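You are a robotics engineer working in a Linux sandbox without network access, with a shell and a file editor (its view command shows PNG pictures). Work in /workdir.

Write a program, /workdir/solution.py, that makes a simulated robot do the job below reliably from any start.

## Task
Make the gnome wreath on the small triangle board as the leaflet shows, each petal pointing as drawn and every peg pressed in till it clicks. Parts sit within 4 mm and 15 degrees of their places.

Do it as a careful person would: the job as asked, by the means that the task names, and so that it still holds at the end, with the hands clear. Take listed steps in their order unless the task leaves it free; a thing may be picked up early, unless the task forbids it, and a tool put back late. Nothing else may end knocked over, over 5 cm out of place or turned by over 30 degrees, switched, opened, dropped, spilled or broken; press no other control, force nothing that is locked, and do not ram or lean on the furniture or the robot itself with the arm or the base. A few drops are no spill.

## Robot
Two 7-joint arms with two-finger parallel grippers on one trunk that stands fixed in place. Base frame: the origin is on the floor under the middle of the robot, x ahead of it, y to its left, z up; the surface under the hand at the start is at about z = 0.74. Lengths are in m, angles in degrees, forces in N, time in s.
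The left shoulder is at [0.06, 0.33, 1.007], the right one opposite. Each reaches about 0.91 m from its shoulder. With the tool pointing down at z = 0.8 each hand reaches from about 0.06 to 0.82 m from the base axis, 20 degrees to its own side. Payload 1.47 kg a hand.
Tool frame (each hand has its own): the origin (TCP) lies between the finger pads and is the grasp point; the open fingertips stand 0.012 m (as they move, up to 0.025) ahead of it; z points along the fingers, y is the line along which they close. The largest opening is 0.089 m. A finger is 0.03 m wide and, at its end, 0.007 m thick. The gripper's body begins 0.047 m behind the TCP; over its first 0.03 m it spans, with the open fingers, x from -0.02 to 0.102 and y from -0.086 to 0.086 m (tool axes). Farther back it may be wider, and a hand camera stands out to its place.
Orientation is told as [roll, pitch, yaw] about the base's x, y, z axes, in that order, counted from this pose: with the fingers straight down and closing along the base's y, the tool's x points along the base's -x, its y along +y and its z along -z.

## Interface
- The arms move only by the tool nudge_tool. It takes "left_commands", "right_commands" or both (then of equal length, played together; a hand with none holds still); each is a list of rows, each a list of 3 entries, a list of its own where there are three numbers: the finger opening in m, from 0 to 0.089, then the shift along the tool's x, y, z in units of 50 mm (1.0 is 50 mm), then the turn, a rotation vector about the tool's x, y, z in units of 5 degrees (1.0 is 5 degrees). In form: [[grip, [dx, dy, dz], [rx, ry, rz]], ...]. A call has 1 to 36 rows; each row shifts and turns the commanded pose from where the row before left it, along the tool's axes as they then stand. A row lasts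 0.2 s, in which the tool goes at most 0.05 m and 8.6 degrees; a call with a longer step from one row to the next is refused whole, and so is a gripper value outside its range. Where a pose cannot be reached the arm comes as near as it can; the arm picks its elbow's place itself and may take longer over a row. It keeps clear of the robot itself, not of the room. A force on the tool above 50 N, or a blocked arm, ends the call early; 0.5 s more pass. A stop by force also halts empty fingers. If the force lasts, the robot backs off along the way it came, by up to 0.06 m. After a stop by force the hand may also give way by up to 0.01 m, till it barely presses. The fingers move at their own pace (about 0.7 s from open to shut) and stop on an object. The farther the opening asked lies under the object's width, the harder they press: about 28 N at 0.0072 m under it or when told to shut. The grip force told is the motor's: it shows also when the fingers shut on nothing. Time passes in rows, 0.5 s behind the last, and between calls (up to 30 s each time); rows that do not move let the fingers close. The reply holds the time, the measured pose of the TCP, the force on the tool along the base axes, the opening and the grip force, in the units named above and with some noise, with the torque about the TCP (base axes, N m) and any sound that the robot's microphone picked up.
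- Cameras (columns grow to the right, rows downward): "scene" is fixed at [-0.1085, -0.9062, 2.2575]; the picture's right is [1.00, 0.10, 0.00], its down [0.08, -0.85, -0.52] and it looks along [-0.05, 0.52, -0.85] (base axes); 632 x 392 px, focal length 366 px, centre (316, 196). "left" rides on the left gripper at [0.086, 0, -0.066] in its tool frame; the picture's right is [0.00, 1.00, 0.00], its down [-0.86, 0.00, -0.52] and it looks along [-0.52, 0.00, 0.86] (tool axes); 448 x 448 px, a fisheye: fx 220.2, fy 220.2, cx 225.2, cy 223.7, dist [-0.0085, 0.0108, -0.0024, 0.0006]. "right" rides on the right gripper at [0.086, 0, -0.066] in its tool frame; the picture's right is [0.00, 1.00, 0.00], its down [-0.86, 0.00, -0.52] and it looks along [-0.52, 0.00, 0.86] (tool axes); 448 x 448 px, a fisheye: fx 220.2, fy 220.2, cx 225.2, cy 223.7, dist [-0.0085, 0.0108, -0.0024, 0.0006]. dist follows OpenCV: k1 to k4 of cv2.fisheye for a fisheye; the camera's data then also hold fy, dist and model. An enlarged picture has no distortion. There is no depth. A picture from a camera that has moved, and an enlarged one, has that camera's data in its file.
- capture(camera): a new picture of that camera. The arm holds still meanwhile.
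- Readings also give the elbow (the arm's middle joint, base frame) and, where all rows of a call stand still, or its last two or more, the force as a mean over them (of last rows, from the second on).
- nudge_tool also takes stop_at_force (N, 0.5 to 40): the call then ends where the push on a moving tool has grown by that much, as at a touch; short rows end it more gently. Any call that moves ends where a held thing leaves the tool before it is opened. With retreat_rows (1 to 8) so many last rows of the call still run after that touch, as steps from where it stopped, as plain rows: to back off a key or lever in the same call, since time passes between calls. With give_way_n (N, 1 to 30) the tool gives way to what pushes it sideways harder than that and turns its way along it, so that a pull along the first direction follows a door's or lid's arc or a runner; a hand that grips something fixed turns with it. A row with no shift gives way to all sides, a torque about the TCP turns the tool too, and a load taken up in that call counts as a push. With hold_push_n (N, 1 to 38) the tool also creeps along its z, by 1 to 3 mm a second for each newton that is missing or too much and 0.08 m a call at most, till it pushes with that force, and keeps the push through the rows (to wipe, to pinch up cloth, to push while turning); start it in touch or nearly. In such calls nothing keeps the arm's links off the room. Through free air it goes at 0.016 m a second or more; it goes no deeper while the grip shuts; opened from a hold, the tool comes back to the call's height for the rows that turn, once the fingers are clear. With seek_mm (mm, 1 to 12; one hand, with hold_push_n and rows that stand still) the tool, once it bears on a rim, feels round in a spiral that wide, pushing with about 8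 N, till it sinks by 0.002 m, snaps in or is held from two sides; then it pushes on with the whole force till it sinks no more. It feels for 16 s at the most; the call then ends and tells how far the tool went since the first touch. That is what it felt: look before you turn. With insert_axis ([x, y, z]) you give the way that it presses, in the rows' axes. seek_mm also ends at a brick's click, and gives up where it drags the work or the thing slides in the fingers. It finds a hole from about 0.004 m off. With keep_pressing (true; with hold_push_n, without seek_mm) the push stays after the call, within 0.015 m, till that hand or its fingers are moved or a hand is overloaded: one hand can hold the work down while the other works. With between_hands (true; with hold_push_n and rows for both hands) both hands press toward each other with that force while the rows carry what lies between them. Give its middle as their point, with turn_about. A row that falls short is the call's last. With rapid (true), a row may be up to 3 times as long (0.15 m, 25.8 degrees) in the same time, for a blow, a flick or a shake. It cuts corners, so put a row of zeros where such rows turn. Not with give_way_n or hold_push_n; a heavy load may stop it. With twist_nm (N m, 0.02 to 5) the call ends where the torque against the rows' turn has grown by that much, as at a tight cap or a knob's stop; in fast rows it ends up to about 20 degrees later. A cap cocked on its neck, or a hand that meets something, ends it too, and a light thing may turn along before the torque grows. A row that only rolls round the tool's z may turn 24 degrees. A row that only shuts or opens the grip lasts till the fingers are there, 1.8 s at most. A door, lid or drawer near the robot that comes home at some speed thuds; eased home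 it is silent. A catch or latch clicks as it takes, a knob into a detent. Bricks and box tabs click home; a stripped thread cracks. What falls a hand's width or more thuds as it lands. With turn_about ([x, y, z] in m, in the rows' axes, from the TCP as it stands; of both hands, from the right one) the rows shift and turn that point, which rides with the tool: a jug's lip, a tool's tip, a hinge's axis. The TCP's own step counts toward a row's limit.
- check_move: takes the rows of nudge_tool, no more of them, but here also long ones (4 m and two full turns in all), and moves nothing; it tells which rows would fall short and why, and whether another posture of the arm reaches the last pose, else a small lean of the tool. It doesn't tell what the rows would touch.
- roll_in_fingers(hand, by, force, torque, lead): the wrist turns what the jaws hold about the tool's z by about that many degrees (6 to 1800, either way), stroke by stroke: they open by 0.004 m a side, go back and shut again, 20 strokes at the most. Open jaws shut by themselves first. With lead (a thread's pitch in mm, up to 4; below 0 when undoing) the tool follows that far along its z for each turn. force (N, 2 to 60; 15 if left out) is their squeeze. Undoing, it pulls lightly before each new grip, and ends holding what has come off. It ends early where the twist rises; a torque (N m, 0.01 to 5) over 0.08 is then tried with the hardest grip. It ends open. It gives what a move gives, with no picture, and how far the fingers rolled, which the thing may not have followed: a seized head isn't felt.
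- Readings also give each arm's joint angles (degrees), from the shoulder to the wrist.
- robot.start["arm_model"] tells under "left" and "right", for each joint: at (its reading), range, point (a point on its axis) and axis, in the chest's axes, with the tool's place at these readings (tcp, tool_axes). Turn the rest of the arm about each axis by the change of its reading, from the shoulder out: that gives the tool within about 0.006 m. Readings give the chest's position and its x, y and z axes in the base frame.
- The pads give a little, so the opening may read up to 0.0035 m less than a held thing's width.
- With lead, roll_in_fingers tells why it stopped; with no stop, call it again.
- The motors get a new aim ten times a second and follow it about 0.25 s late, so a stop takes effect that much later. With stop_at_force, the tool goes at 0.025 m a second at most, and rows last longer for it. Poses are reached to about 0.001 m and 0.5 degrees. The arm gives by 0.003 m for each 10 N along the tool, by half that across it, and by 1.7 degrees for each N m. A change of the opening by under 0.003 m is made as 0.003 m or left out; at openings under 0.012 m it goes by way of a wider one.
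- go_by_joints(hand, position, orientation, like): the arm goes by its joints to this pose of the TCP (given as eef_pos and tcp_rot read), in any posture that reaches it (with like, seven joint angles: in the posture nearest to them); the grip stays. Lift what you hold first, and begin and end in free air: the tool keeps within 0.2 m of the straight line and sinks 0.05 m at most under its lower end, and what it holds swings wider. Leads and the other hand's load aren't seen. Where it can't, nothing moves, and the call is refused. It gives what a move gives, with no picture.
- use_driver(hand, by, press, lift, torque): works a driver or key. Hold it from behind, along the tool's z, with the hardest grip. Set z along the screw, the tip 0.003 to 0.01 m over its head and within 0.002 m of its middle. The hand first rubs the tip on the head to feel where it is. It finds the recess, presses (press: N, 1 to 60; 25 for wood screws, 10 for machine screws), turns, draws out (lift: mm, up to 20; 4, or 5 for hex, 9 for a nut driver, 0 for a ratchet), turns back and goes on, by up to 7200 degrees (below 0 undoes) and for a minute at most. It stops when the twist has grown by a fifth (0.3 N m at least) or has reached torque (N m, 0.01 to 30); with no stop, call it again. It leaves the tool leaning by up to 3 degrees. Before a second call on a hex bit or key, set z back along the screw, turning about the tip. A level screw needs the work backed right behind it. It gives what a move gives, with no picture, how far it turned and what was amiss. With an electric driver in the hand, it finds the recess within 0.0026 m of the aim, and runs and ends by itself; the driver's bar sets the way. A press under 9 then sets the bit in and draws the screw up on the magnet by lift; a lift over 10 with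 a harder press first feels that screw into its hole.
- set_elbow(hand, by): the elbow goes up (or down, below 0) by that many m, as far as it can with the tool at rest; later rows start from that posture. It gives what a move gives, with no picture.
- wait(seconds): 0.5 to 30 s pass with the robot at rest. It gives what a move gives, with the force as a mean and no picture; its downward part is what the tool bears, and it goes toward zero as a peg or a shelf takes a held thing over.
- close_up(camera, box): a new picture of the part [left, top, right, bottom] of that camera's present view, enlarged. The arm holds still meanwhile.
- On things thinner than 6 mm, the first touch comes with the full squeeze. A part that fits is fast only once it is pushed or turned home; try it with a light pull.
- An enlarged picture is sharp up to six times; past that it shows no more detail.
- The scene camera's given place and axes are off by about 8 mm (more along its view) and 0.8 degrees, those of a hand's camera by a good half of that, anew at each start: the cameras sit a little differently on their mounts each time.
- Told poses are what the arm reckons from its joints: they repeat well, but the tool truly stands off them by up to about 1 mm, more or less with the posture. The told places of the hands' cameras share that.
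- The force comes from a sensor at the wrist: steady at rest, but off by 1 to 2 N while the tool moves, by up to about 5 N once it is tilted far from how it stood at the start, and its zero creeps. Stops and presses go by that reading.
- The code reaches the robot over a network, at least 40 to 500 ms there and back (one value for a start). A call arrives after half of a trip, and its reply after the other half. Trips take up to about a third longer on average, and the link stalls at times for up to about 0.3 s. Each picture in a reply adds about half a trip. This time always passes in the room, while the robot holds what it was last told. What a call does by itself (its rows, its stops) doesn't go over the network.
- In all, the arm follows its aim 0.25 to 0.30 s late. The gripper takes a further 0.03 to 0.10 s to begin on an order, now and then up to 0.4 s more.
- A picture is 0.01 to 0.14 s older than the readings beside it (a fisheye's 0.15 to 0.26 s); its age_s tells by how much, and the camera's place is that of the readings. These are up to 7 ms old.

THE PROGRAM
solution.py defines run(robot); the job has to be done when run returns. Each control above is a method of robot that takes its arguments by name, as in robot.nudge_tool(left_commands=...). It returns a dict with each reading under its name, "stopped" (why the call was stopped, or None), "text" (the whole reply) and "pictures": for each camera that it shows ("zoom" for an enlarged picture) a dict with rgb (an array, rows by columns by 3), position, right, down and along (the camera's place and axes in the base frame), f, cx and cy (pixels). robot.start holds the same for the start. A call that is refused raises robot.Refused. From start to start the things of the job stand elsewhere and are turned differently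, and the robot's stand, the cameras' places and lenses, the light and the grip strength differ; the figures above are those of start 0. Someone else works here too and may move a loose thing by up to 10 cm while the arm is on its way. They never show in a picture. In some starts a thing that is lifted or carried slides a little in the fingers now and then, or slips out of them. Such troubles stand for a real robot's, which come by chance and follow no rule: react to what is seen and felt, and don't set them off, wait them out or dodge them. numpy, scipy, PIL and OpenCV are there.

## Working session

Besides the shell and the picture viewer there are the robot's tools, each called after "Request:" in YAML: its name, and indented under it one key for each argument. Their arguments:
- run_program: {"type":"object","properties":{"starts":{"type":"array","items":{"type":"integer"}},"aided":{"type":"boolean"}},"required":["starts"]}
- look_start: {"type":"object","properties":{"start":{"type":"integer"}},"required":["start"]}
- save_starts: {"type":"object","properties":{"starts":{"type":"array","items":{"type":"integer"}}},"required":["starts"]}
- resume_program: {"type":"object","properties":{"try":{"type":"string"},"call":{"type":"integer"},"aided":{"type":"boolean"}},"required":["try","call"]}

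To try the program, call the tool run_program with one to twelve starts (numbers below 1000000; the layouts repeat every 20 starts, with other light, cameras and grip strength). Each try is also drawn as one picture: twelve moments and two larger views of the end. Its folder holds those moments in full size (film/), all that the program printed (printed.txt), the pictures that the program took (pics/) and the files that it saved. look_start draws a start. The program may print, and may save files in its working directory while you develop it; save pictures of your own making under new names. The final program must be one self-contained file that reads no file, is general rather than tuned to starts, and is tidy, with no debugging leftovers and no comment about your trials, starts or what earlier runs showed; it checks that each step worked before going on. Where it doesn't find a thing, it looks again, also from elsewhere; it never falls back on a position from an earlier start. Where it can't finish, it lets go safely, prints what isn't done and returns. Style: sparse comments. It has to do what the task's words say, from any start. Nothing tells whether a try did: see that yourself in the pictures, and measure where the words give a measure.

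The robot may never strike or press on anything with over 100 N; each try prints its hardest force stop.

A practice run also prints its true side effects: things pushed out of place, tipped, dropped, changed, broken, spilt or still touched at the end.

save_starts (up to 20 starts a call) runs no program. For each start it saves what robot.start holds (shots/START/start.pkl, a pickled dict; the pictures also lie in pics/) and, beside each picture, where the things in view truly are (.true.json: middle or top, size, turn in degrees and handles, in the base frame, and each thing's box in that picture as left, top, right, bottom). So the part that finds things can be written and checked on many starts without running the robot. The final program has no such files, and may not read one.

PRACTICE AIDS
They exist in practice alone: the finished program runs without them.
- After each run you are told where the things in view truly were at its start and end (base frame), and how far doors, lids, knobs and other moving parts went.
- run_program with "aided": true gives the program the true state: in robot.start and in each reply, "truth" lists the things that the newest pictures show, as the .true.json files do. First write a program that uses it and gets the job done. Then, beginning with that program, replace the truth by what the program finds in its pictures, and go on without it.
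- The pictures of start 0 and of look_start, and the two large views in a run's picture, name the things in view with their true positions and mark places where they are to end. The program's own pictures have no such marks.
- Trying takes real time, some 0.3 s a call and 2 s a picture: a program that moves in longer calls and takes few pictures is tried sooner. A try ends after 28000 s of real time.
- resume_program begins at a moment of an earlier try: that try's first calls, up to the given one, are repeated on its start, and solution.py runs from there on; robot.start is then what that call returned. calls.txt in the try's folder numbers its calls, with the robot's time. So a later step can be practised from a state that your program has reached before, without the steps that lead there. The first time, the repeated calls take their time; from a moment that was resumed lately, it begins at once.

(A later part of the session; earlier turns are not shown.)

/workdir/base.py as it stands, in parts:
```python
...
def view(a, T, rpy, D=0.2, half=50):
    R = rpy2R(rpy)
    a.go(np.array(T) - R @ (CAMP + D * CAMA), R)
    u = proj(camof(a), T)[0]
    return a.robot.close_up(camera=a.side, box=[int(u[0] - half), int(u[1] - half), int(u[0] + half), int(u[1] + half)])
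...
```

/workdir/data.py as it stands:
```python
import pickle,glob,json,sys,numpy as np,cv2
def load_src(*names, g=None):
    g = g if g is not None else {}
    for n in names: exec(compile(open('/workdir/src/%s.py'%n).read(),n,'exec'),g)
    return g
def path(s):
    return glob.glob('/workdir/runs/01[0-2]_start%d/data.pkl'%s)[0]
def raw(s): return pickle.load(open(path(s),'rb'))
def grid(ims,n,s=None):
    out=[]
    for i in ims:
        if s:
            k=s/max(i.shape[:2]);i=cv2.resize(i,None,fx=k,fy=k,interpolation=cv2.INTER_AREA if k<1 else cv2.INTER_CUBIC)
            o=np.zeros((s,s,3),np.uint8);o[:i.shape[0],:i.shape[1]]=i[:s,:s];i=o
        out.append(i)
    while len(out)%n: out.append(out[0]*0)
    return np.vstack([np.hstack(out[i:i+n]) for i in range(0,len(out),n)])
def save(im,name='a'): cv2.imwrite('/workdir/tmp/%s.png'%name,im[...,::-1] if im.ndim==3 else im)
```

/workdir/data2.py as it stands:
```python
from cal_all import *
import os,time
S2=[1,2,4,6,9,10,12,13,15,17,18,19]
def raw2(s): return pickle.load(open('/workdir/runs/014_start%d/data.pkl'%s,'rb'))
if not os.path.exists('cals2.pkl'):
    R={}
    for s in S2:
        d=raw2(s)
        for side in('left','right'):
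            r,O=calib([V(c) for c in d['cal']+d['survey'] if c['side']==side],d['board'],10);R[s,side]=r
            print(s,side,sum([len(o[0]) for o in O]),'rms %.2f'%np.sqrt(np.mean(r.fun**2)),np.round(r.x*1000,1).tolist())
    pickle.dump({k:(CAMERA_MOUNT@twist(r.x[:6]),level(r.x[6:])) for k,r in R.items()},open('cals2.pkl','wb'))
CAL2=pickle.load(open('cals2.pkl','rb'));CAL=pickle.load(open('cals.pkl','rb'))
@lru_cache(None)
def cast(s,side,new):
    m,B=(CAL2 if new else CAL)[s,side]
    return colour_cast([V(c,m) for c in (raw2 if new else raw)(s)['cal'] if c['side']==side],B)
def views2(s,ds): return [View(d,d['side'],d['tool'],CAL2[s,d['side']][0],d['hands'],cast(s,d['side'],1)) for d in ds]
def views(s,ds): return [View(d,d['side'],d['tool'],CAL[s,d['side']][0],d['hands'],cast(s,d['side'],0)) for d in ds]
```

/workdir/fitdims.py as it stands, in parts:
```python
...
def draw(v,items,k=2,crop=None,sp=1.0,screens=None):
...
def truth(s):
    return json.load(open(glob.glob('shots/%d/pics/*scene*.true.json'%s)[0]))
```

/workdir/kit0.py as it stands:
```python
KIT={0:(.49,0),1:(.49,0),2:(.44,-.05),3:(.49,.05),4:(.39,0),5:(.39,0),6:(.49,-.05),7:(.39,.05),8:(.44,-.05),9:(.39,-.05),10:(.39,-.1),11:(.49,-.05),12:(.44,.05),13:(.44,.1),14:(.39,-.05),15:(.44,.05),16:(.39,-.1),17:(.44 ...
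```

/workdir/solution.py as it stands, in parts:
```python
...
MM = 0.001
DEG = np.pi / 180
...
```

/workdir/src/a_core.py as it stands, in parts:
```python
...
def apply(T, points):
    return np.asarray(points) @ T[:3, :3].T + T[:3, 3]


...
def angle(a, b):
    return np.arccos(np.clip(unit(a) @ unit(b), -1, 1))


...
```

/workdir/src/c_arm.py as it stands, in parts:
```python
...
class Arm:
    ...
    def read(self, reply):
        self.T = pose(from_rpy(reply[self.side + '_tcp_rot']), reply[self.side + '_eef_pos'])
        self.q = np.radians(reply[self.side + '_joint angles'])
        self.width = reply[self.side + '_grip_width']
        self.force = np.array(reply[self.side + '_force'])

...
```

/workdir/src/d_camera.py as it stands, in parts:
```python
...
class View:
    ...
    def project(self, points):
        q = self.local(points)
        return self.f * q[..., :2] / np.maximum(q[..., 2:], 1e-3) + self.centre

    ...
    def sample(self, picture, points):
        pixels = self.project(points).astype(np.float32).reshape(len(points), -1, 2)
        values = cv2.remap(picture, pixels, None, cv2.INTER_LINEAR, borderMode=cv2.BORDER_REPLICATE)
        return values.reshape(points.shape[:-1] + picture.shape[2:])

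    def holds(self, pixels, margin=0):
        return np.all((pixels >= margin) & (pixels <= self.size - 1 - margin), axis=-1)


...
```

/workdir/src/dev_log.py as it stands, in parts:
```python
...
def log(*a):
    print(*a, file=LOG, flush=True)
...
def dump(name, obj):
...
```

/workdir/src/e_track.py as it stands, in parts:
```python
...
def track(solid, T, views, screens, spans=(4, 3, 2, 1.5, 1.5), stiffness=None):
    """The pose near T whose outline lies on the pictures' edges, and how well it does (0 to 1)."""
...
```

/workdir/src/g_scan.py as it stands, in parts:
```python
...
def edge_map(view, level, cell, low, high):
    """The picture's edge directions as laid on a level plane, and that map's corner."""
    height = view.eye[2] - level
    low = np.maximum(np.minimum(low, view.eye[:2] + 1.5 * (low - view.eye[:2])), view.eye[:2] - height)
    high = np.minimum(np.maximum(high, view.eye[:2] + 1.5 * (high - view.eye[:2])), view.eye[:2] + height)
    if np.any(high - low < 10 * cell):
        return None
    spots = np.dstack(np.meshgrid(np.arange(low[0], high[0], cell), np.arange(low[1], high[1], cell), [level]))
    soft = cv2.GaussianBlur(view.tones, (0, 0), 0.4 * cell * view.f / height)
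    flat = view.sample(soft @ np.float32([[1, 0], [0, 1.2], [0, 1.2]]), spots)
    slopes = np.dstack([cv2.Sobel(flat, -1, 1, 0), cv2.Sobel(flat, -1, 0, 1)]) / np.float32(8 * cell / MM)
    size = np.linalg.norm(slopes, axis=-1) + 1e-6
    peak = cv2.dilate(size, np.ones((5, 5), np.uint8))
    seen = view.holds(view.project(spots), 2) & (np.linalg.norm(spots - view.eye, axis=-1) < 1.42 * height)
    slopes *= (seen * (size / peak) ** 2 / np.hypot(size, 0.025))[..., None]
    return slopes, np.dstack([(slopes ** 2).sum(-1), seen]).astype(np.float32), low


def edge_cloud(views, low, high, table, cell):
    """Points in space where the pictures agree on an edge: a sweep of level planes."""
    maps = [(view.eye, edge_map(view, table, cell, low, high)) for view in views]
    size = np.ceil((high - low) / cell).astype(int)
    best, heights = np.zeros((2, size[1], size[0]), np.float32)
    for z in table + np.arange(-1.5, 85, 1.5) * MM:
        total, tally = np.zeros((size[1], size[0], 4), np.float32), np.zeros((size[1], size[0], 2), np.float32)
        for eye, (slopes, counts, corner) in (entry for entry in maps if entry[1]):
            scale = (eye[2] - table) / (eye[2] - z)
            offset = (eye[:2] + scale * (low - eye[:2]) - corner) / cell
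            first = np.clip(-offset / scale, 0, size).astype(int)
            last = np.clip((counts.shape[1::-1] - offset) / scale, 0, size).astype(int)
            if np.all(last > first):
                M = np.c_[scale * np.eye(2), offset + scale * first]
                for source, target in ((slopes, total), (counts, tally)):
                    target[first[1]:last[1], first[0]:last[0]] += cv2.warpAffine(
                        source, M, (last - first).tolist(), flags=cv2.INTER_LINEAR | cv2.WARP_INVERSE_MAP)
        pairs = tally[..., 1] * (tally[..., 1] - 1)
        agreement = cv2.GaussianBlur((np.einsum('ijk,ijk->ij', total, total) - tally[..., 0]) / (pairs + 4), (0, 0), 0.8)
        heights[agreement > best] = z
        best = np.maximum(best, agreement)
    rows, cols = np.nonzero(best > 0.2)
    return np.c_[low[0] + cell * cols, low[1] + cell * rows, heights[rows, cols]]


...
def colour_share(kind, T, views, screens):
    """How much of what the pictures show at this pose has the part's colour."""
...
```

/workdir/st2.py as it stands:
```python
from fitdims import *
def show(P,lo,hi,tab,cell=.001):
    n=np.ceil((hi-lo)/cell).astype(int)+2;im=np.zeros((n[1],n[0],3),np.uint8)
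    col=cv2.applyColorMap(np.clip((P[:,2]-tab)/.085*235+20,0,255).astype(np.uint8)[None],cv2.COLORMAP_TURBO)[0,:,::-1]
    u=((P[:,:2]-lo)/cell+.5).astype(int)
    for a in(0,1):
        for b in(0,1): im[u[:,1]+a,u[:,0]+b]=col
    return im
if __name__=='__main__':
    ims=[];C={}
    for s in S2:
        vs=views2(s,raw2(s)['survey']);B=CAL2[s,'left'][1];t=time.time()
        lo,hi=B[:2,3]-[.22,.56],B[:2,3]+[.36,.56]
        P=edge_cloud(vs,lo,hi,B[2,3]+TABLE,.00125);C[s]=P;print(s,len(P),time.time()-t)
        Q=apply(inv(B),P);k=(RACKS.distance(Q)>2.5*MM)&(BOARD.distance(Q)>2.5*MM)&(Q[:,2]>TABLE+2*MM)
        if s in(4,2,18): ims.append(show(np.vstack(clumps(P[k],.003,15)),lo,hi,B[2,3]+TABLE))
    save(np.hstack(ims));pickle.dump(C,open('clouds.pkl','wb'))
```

View /workdir/start0/pics/000_scene.png

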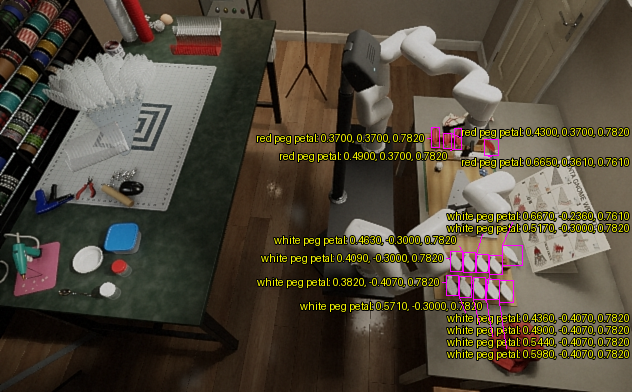

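```bash
cd /workdir && cat > mos.py <<'EOF'
from fitdims import *
def mosaic(vs,lo,hi,z,cell=.001):
    spots=np.dstack(np.meshgrid(np.arange(lo[0],hi[0],cell),np.arange(lo[1],hi[1],cell),[z]))
    best=np.full(spots.shape[:2],9.);im=np.zeros(spots.shape,np.uint8)
    for v in vs:
        d=np.linalg.norm(spots-v.eye,axis=-1)+9*~v.holds(v.project(spots),2)
        k=d<best;im[k]=v.sample(v.rgb,spots)[k];best=np.minimum(best,d)
    return np.clip(255*(im/255.)**0.8,0,255).astype(np.uint8)
if __name__=='__main__':
    ims=[]
    for s in map(int,sys.argv[1:]):
        vs=views2(s,raw2(s)['survey']);B=CAL2[s,'left'][1]
        ims.append(mosaic(vs,B[:2,3]-[.24,.58],B[:2,3]+[.36,.58],B[2,3])[:1159,:599])
    save(np.hstack(ims))
EOF
python mos.py 15 18 4
```

```text
(no output)
```

View /workdir/tmp/a.png

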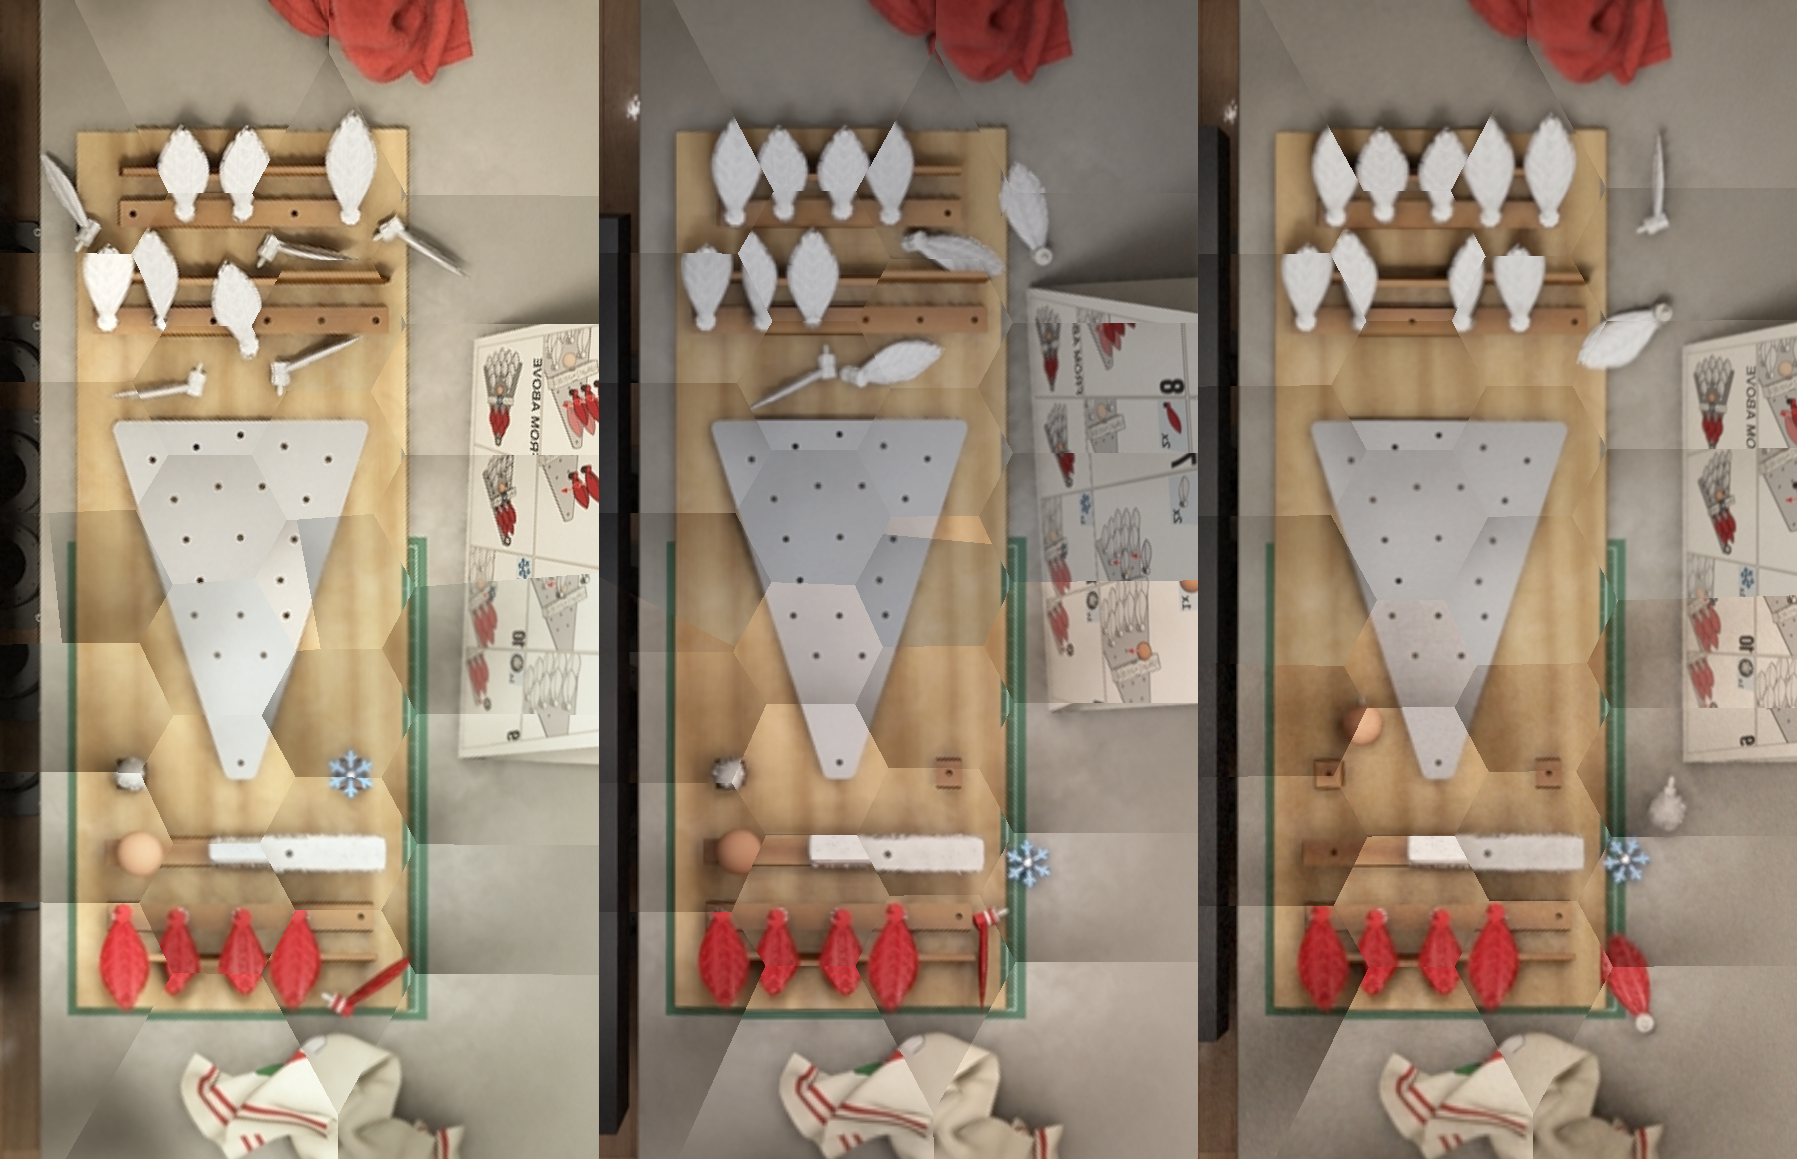

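```bash
cd /workdir && cat > st3.py <<'EOF'
from st2 import *
import cal_all
G=cal_all.__dict__
src=open('src/g_scan.py').read()
ims=[]
for s in (9,4):
    vs=views2(s,raw2(s)['survey']);B=CAL2[s,'left'][1]
    lo,hi=B[:2,3]+[-.22,.1],B[:2,3]+[.30,.5]
    for a,b in (("",""),("(size / peak) ** 2 /","(size / peak) /"),("soft = cv2.GaussianBlur(view.tones,","soft = cv2.GaussianBlur((np.log(view.rgb+np.float32(60))@np.float32([[0.2, 1, 0], [0.4, -1, 1], [0.4, 0, -1]]))*1.5,")):
        exec(src.replace(a,b) if a else src,G)
        P=G['edge_cloud'](vs,lo,hi,B[2,3]+TABLE,.00125)
        ims.append(show(P,lo,hi,B[2,3]+TABLE))
save(grid(ims,3))
EOF
python st3.py
```

```text
(no output)
```

View /workdir/tmp/a.png

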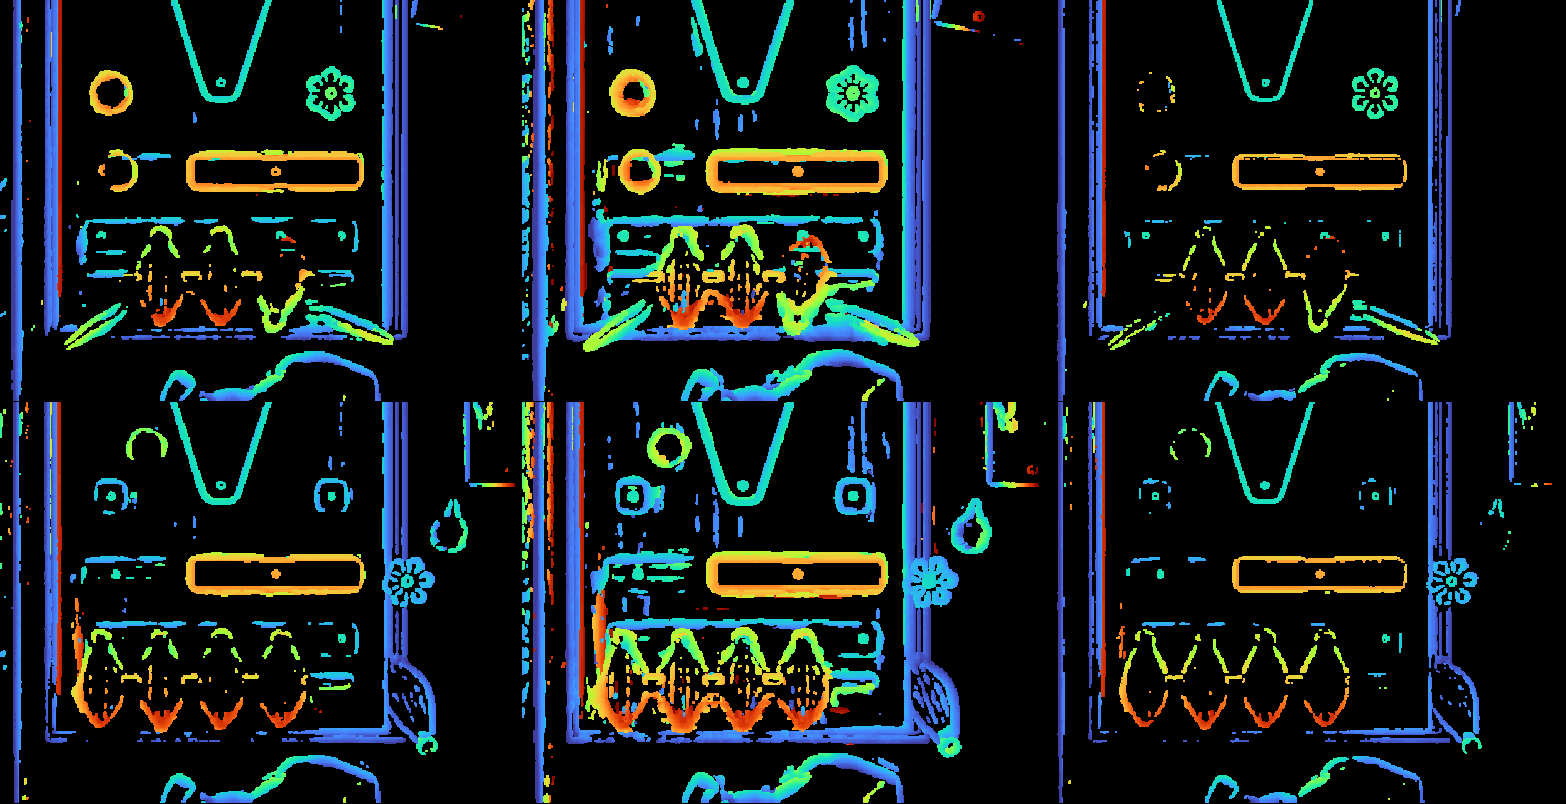

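```bash
cd /workdir && sed -i 's|(size / peak) \*\* 2 / np.hypot(size, 0.025)|(size / peak) ** 1.3 / np.hypot(size, 0.025)|' src/g_scan.py && python - <<'EOF'
from st2 import *
C={}
for s in S2:
    vs=views2(s,raw2(s)['survey']);B=CAL2[s,'left'][1]
    lo,hi=B[:2,3]-[.22,.56],B[:2,3]+[.36,.56]
    C[s]=edge_cloud(vs,lo,hi,B[2,3]+TABLE,.00125)
pickle.dump(C,open('clouds.pkl','wb'))
t=truth(15);print(type(t), t if not isinstance(t,(list,dict)) else (t[:2] if isinstance(t,list) else {k:(v[:2] if isinstance(v,list) else v) for k,v in t.items()}))
EOF
cat > hold1.py <<'EOF'
from st2 import *
def facing_views(vs,p,slant=42):
    return [v for v in vs if angle(v.eye-p,Z)<slant*DEG and v.holds(v.project(p),10)]
for s in S2:
    vs=views2(s,raw2(s)['survey']);B=CAL2[s,'left'][1];t=time.time();out=[]
    for kind,S in HOLDERS:
        T0=B@S;solid=SOLIDS[kind];u=facing_views(vs,apply(T0,solid.middle))
        scr=[(RACKS,B)]
        T,sc=track(solid,T0,u,scr,(3,2,1.5))
        d=np.linalg.norm(apply(T,solid.middle)-apply(T0,solid.middle))/MM
        out.append('%s%d %.2f/%.2f/%.0f/%.0f'%(kind[0],len(u),sc,colour_share(kind,T,u,scr),d,angle(T[:3,2],Z)/DEG))
    print(s,'%.1fs'%(time.time()-t),' | '.join(out))
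EOF
python hold1.py
```

```text
<class 'dict'> {'time_s': 0.0, 'things': [{'name': 'white peg petal', 'centre': [0.305, -0.25, 0.782], 'size': [0.092, 0.039, 0.06], 'yaw': -90.0, 'tilt': 1, 'foot_top_z': [0.751, 0.813], 'box': [434, 225, 447, 232]}, {'name': 'white peg petal', 'centre': [0.359, -0.25, 0.782], 'size': [0.092, 0.039, 0.06], 'yaw': -90.0, 'tilt': 1, 'foot_top_z': [0.751, 0.813], 'box': [449, 225, 463, 229]}]}
1 1.1s w7 0.28/0.97/1/6 | w8 0.29/0.94/2/3 | w9 0.27/0.92/1/3 | w10 0.31/0.92/1/3 | w8 0.30/0.93/2/5 | w8 0.03/0.06/1/1 | w6 0.29/0.95/1/4 | w7 0.26/0.93/1/2 | w9 0.27/0.93/1/5 | w8 0.31/0.92/2/8 | w6 0.38/0.93/2/4 | r6 0.44/0.89/1/1 | r7 0.36/0.87/1/1 | r9 0.36/0.89/1/2 | r9 0.37/0.89/2/3 | r8 0.40/0.87/1/4 | b12 0.13/0.04/2/1 | n10 0.02/0.15/1/3 | p8 0.37/0.81/0/2 | s10 0.26/0.50/0/1
2 1.0s w6 0.20/0.98/2/13 | w8 0.20/0.95/3/8 | w9 0.16/0.95/4/3 | w10 0.01/0.00/1/5 | w8 0.01/0.01/1/3 | w8 0.02/0.20/1/0 | w5 0.20/0.97/4/7 | w7 0.16/0.96/4/7 | w8 0.17/0.96/2/6 | w7 0.22/0.95/2/7 | w6 0.24/0.96/3/6 | r6 0.03/0.06/1/4 | r7 0.35/0.90/1/1 | r9 0.35/0.91/2/0 | r10 0.36/0.90/2/1 | r9 0.02/0.08/1/4 | b12 0.37/0.87/1/3 | n9 0.25/0.94/1/4 | p10 0.37/0.77/1/5 | s10 0.26/0.54/1/1
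4 1.0s w6 0.35/0.97/1/5 | w8 0.27/0.93/2/4 | w9 0.01/0.01/1/1 | w10 0.28/0.91/3/2 | w9 0.26/0.94/2/3 | w8 0.02/0.12/1/7 | w6 0.30/0.95/2/3 | w7 0.24/0.92/2/3 | w9 0.20/0.92/2/2 | w7 0.26/0.92/3/3 | w6 0.32/0.93/3/5 | r6 0.40/0.90/2/2 | r7 0.35/0.90/1/1 | r9 0.31/0.90/2/0 | r8 0.31/0.90/1/2 | r7 0.01/0.01/1/5 | b10 0.36/0.89/2/5 | n8 0.03/0.19/1/3 | p10 0.03/0.00/1/5 | s11 0.01/0.00/2/3
6 1.0s w7 0.28/0.96/1/6 | w8 0.30/0.93/1/3 | w10 0.30/0.92/1/1 | w10 0.35/0.92/2/5 | w8 0.03/0.00/1/7 | w8 0.40/0.93/1/3 | w6 0.28/0.95/1/6 | w7 0.27/0.94/1/1 | w9 0.28/0.92/2/6 | w7 0.36/0.92/2/6 | w6 0.03/0.17/2/6 | r7 0.38/0.87/2/3 | r7 0.34/0.87/1/2 | r8 0.34/0.88/1/1 | r9 0.35/0.89/1/3 | r6 0.02/0.00/0/6 | b9 0.35/0.92/4/11 | n9 0.22/0.98/1/2 | p8 0.36/0.88/0/0 | s10 0.25/0.56/0/1
9 1.0s w6 0.32/0.96/1/3 | w8 0.02/0.00/1/6 | w9 0.23/0.90/2/2 | w10 0.20/0.92/1/3 | w9 0.24/0.93/1/4 | w9 0.30/0.94/2/6 | w5 0.27/0.95/1/2 | w7 0.21/0.93/1/4 | w9 0.18/0.93/3/6 | w7 0.24/0.92/4/7 | w6 0.02/0.11/1/5 | r8 0.03/0.05/2/8 | r7 0.36/0.90/1/1 | r9 0.31/0.92/1/2 | r11 0.08/0.60/2/7 | r9 0.04/0.12/1/9 | b11 0.38/0.90/2/2 | n9 0.24/0.98/1/1 | p10 0.39/0.80/1/1 | s11 0.22/0.55/1/1
10 1.1s w7 0.32/0.96/2/5 | w8 0.30/0.92/0/2 | w10 0.24/0.93/1/4 | w10 0.01/0.00/1/5 | w9 0.31/0.90/2/3 | w9 0.03/0.11/0/1 | w6 0.30/0.95/1/1 | w7 0.26/0.92/1/2 | w9 0.24/0.92/2/4 | w8 0.27/0.92/3/6 | w7 0.02/0.13/2/5 | r7 0.41/0.90/1/2 | r7 0.34/0.92/1/1 | r9 0.32/0.92/1/1 | r9 0.34/0.89/1/1 | r8 0.02/0.00/2/4 | b11 0.41/0.87/2/1 | n9 0.03/0.20/1/1 | p10 0.41/0.81/0/2 | s11 0.25/0.53/1/1
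12 1.1s w7 0.25/0.95/2/6 | w8 0.24/0.92/1/2 | w9 0.23/0.92/1/2 | w10 0.02/0.00/1/3 | w10 0.28/0.91/1/2 | w8 0.02/0.08/1/1 | w6 0.26/0.94/1/2 | w7 0.23/0.92/1/3 | w9 0.21/0.91/2/7 | w8 0.25/0.92/2/5 | w6 0.33/0.92/2/5 | r6 0.47/0.91/1/1 | r7 0.36/0.89/1/0 | r8 0.37/0.89/1/1 | r10 0.35/0.90/1/1 | r8 0.04/0.15/1/6 | b11 0.34/0.88/3/0 | n8 0.24/0.96/1/2 | p10 0.03/0.01/1/3 | s10 0.24/0.54/1/1
13 1.0s w7 0.26/0.96/2/7 | w10 0.21/0.93/3/9 | w11 0.21/0.93/2/3 | w10 0.01/0.00/1/2 | w8 0.26/0.94/3/6 | w8 0.03/0.15/0/3 | w6 0.23/0.96/2/7 | w7 0.23/0.95/3/2 | w9 0.01/0.12/1/3 | w8 0.23/0.92/3/8 | w7 0.33/0.92/3/4 | r6 0.02/0.19/2/7 | r7 0.36/0.88/1/2 | r9 0.33/0.90/1/1 | r8 0.35/0.90/1/3 | r7 0.03/0.03/1/6 | b11 0.37/0.88/2/6 | n9 0.26/0.96/1/4 | p10 0.35/0.79/0/2 | s10 0.01/0.00/1/3
15 1.1s w7 0.32/0.96/2/6 | w8 0.23/0.94/2/10 | w9 0.03/0.35/1/2 | w10 0.03/0.11/2/4 | w9 0.04/0.14/1/1 | w8 0.04/0.13/2/2 | w6 0.02/0.13/1/4 | w7 0.22/0.95/3/2 | w9 0.26/0.92/3/1 | w8 0.02/0.12/1/4 | w7 0.37/0.93/2/5 | r6 0.48/0.89/2/1 | r7 0.34/0.85/1/1 | r9 0.34/0.87/2/0 | r9 0.33/0.87/1/1 | r8 0.03/0.15/1/6 | b11 0.38/0.88/2/4 | n9 0.24/0.87/1/1 | p10 0.34/0.79/1/3 | s10 0.26/0.50/1/1
17 1.1s w7 0.02/0.16/1/5 | w8 0.27/0.94/3/9 | w10 0.22/0.93/3/8 | w10 0.25/0.93/2/5 | w9 0.03/0.04/1/2 | w8 0.02/0.22/2/4 | w6 0.01/0.14/1/5 | w7 0.20/0.95/3/8 | w9 0.23/0.93/3/6 | w8 0.25/0.94/3/7 | w7 0.01/0.12/1/2 | r6 0.04/0.12/1/7 | r7 0.37/0.87/1/1 | r9 0.35/0.87/1/0 | r11 0.34/0.86/1/2 | r9 0.04/0.05/1/9 | b12 0.33/0.90/2/1 | n10 0.22/0.98/1/1 | p10 0.40/0.85/0/3 | s10 0.24/0.51/0/1
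18 1.1s w7 0.33/0.96/3/6 | w8 0.20/0.96/2/9 | w10 0.18/0.93/4/3 | w10 0.01/0.01/0/3 | w10 0.03/0.12/1/2 | w9 0.03/0.28/1/2 | w6 0.29/0.94/2/7 | w7 0.23/0.94/3/8 | w9 0.24/0.92/2/5 | w8 0.25/0.93/2/2 | w6 0.00/0.10/0/3 | r6 0.44/0.91/1/2 | r7 0.32/0.91/1/1 | r9 0.31/0.91/1/0 | r9 0.31/0.90/2/1 | r7 0.06/0.13/1/5 | b11 0.39/0.87/2/4 | n8 0.29/0.99/1/5 | p10 0.40/0.77/0/0 | s11 0.01/0.00/2/1
19 1.0s w6 0.01/0.07/0/2 | w8 0.27/0.95/1/3 | w10 0.30/0.94/1/2 | w11 0.32/0.94/1/3 | w10 0.02/0.01/1/2 | w9 0.04/0.13/1/2 | w6 0.27/0.94/2/3 | w7 0.27/0.94/1/1 | w9 0.27/0.93/1/2 | w8 0.30/0.94/1/2 | w6 0.34/0.95/2/2 | r6 0.44/0.88/2/3 | r7 0.34/0.86/1/2 | r9 0.37/0.87/1/3 | r10 0.33/0.89/1/3 | r8 0.04/0.17/1/3 | b10 0.35/0.91/2/5 | n9 0.22/0.96/0/0 | p8 0.33/0.88/1/3 | s11 0.01/0.00/1/2
```

```bash
cd /workdir && cat > hold2.py <<'EOF'
from st2 import *
def facing_views(vs,p,slant=42):
    return [v for v in vs if angle(v.eye-p,Z)<slant*DEG and v.holds(v.project(p),10)]
ims=[]
for s,k in ((2,1),(18,7),(6,12)):
    vs=views2(s,raw2(s)['survey']);B=CAL2[s,'left'][1]
    kind,S=HOLDERS[k];T0=B@S;solid=SOLIDS[kind];u=facing_views(vs,apply(T0,solid.middle))
    T,sc=track(solid,T0,u,[(RACKS,B)],(3,2,1.5))
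    for v in u[:5]: ims.append(draw(v,[(solid,T0),(solid,T,(0,0,255))],4,.06,sp=2))
    print(u[0].rgb.shape,u[0].f)
save(grid(ims,5,380))
EOF
python hold2.py
```

```text
(448, 448, 3) 104.4
(448, 448, 3) 104.4
(448, 448, 3) 104.4
```

View /workdir/tmp/a.png

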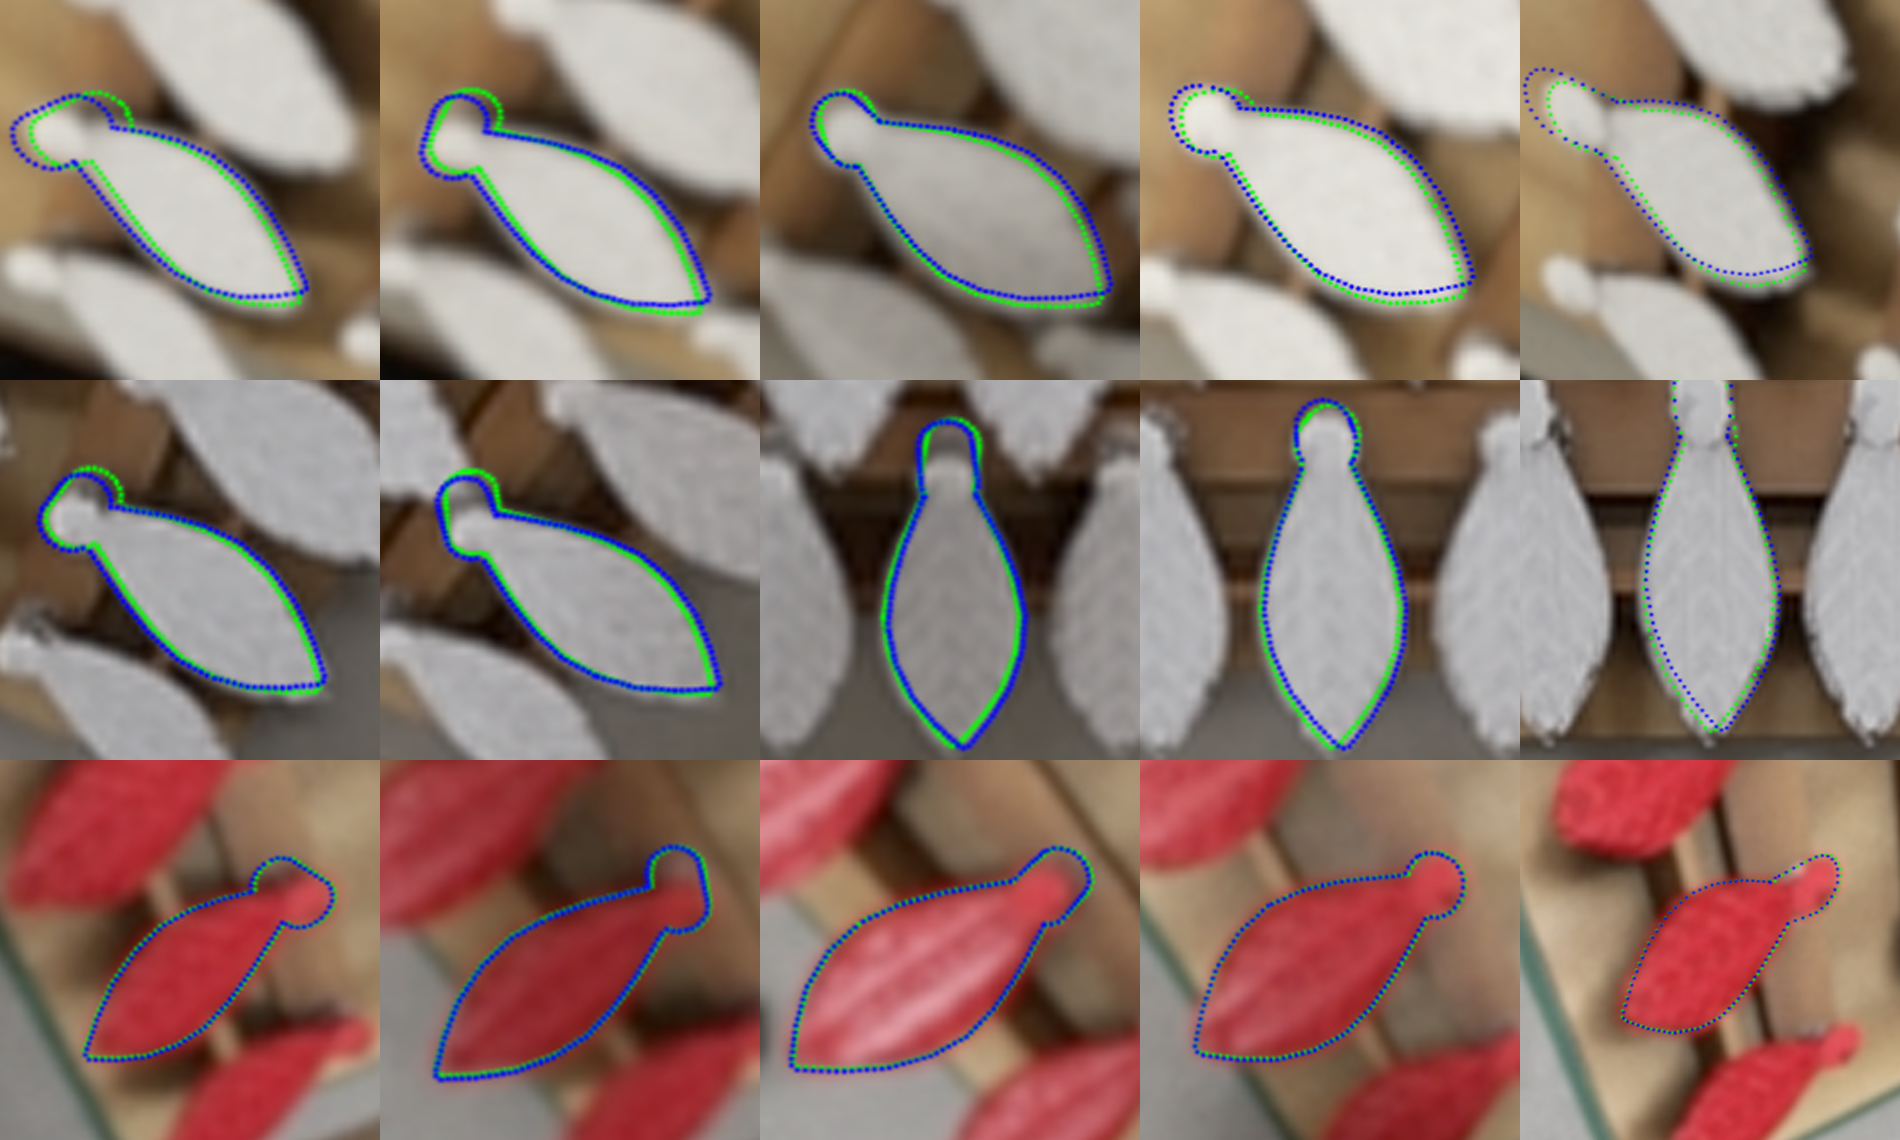

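```bash
cd /workdir && python - <<'EOF'
from st2 import *
d=raw2(2)
print([(round(v['f']),round(v['cx']),round(v['cy']),v['rgb'].shape[:2]) for v in d['survey'][:3]+d['cal'][:2]+d['close'][0][2][:3]])
print(d['start']['pictures']['left'].keys())
v=d['survey'][5]
save(grid([v['rgb'],d['survey'][21]['rgb'],d['start']['pictures']['right']['rgb'],d['close'][0][2][0]['rgb']],4,448))
EOF
ls runs/014_start2 runs/014_start2/pics | head -30; ls runs/014_start2/pics | wc -l; head -c 1500 runs/014_start2/log.txt
```

```text
[(104, 224, 224, (448, 448)), (104, 224, 224, (448, 448)), (104, 224, 224, (448, 448)), (230, 226, 348, (448, 448)), (228, 224, 349, (448, 448)), (296, 168, 542, (448, 448)), (202, 432, 432, (448, 448)), (361, 450, 469, (448, 448))]
dict_keys(['position', 'right', 'down', 'along', 'f', 'cx', 'cy', 'fy', 'dist', 'model', 'age_s', 'rgb'])
runs/014_start2:
calls.txt
data.pkl
film
film.png
log.txt
pics
printed.txt
solution.py

runs/014_start2/pics:
000_left.json
000_left.png
000_right.json
000_right.png
000_scene.json
000_scene.png
003_zoom.json
003_zoom.png
006_zoom.json
006_zoom.png
008_zoom.json
008_zoom.png
011_zoom.json
011_zoom.png
013_zoom.json
013_zoom.png
016_zoom.json
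016_zoom.png
018_zoom.json
148
   #1 1.9 nudge r 6  [0.3594, -0.4508, 1.05] [0.1, 0.2, -44.8] F [0.0, 0.3, 0.0] w 0.0887 q [38, -46, -41, 129, -28, 88, -127]  1.3s
   #2 3.5 nudge l 5  [0.4702, 0.0306, 1.0598] [0.0, -0.1, 0.0] F [0.2, -0.1, -0.1] w 0.0887 q [40, 5, -5, 95, 0, 79, -144]  1.1s
   #3 pic l 1.2s
board 121 20 [ 0.44380276 -0.04706736  0.762     ]
   #4 5.8 nudge l 6  [0.4654, -0.0564, 0.928] [-0.1, 0.1, -24.5] F [-0.1, 0.1, -0.1] w 0.0887 q [42, 19, 1, 98, 0, 62, -160]  1.5s
   #5 pic l 0.8s
   #6 9.6 nudge l 14  [0.4032, -0.0763, 0.9217] [-9.2, -23.6, 67.4] F [0.0, 0.7, 0.0] w 0.0887 q [69, 19, -11, 102, -22, 67, -45]  2.3s
   #7 pic l 0.9s
   #8 12.2 nudge l 9  [0.5014, 0.0236, 0.903] [8.8, 23.3, 67.2] F [0.5, -0.8, -0.4] w 0.0887 q [34, 22, -10, 99, 29, 70, -103]  1.6s
   #9 pic l 1.2s
   #10 16.1 nudge l 15  [0.3647, 0.0196, 0.8948] [11.1, 28.0, 158.1] F [-0.2, 0.1, -0.5] w 0.0887 q [36, -13, 11, 157, 9, 5, 14]  2.6s
   #11 pic l 0.7s
   #12 18.6 nudge l 8  [0.5794, 0.0609, 0.9756] [0.0, -0.1, 150.1] F [-0.1, 0.1, -0.2] w 0.0887 q [30, 22, -3, 86, 1, 71, -3]  1.4s
   #13 pic l 0.8s
   #14 20.7 nudge l 6  [0.5797, 0.1912, 0.9764] [0.0, 0.0, 150.1] F [-0.1, -0.1, 0.0] w 0.0887 q [21, 12, -7, 99, 1, 67, -16]  1.4s
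   #15 pic l 0.7s
   #16 22.8 nudge l 6  [0.5798, 0.3217, 0.9764] [0.0, 0.0, 150.1] F [-0.2, 0.1, -0.2] w 0.0887 q [12, 9, -12, 104, 2, 66, -30]  1.2s
   #17 pic l 2.5s
   #18 24.9 nudge l 6  [0.5806, 0.4516, 0.9766] [0.0, -0.1, 150.1] F [0.1, 0.0, 0.1] w 0.0887 q [2, 12, -17, 100, 3
```

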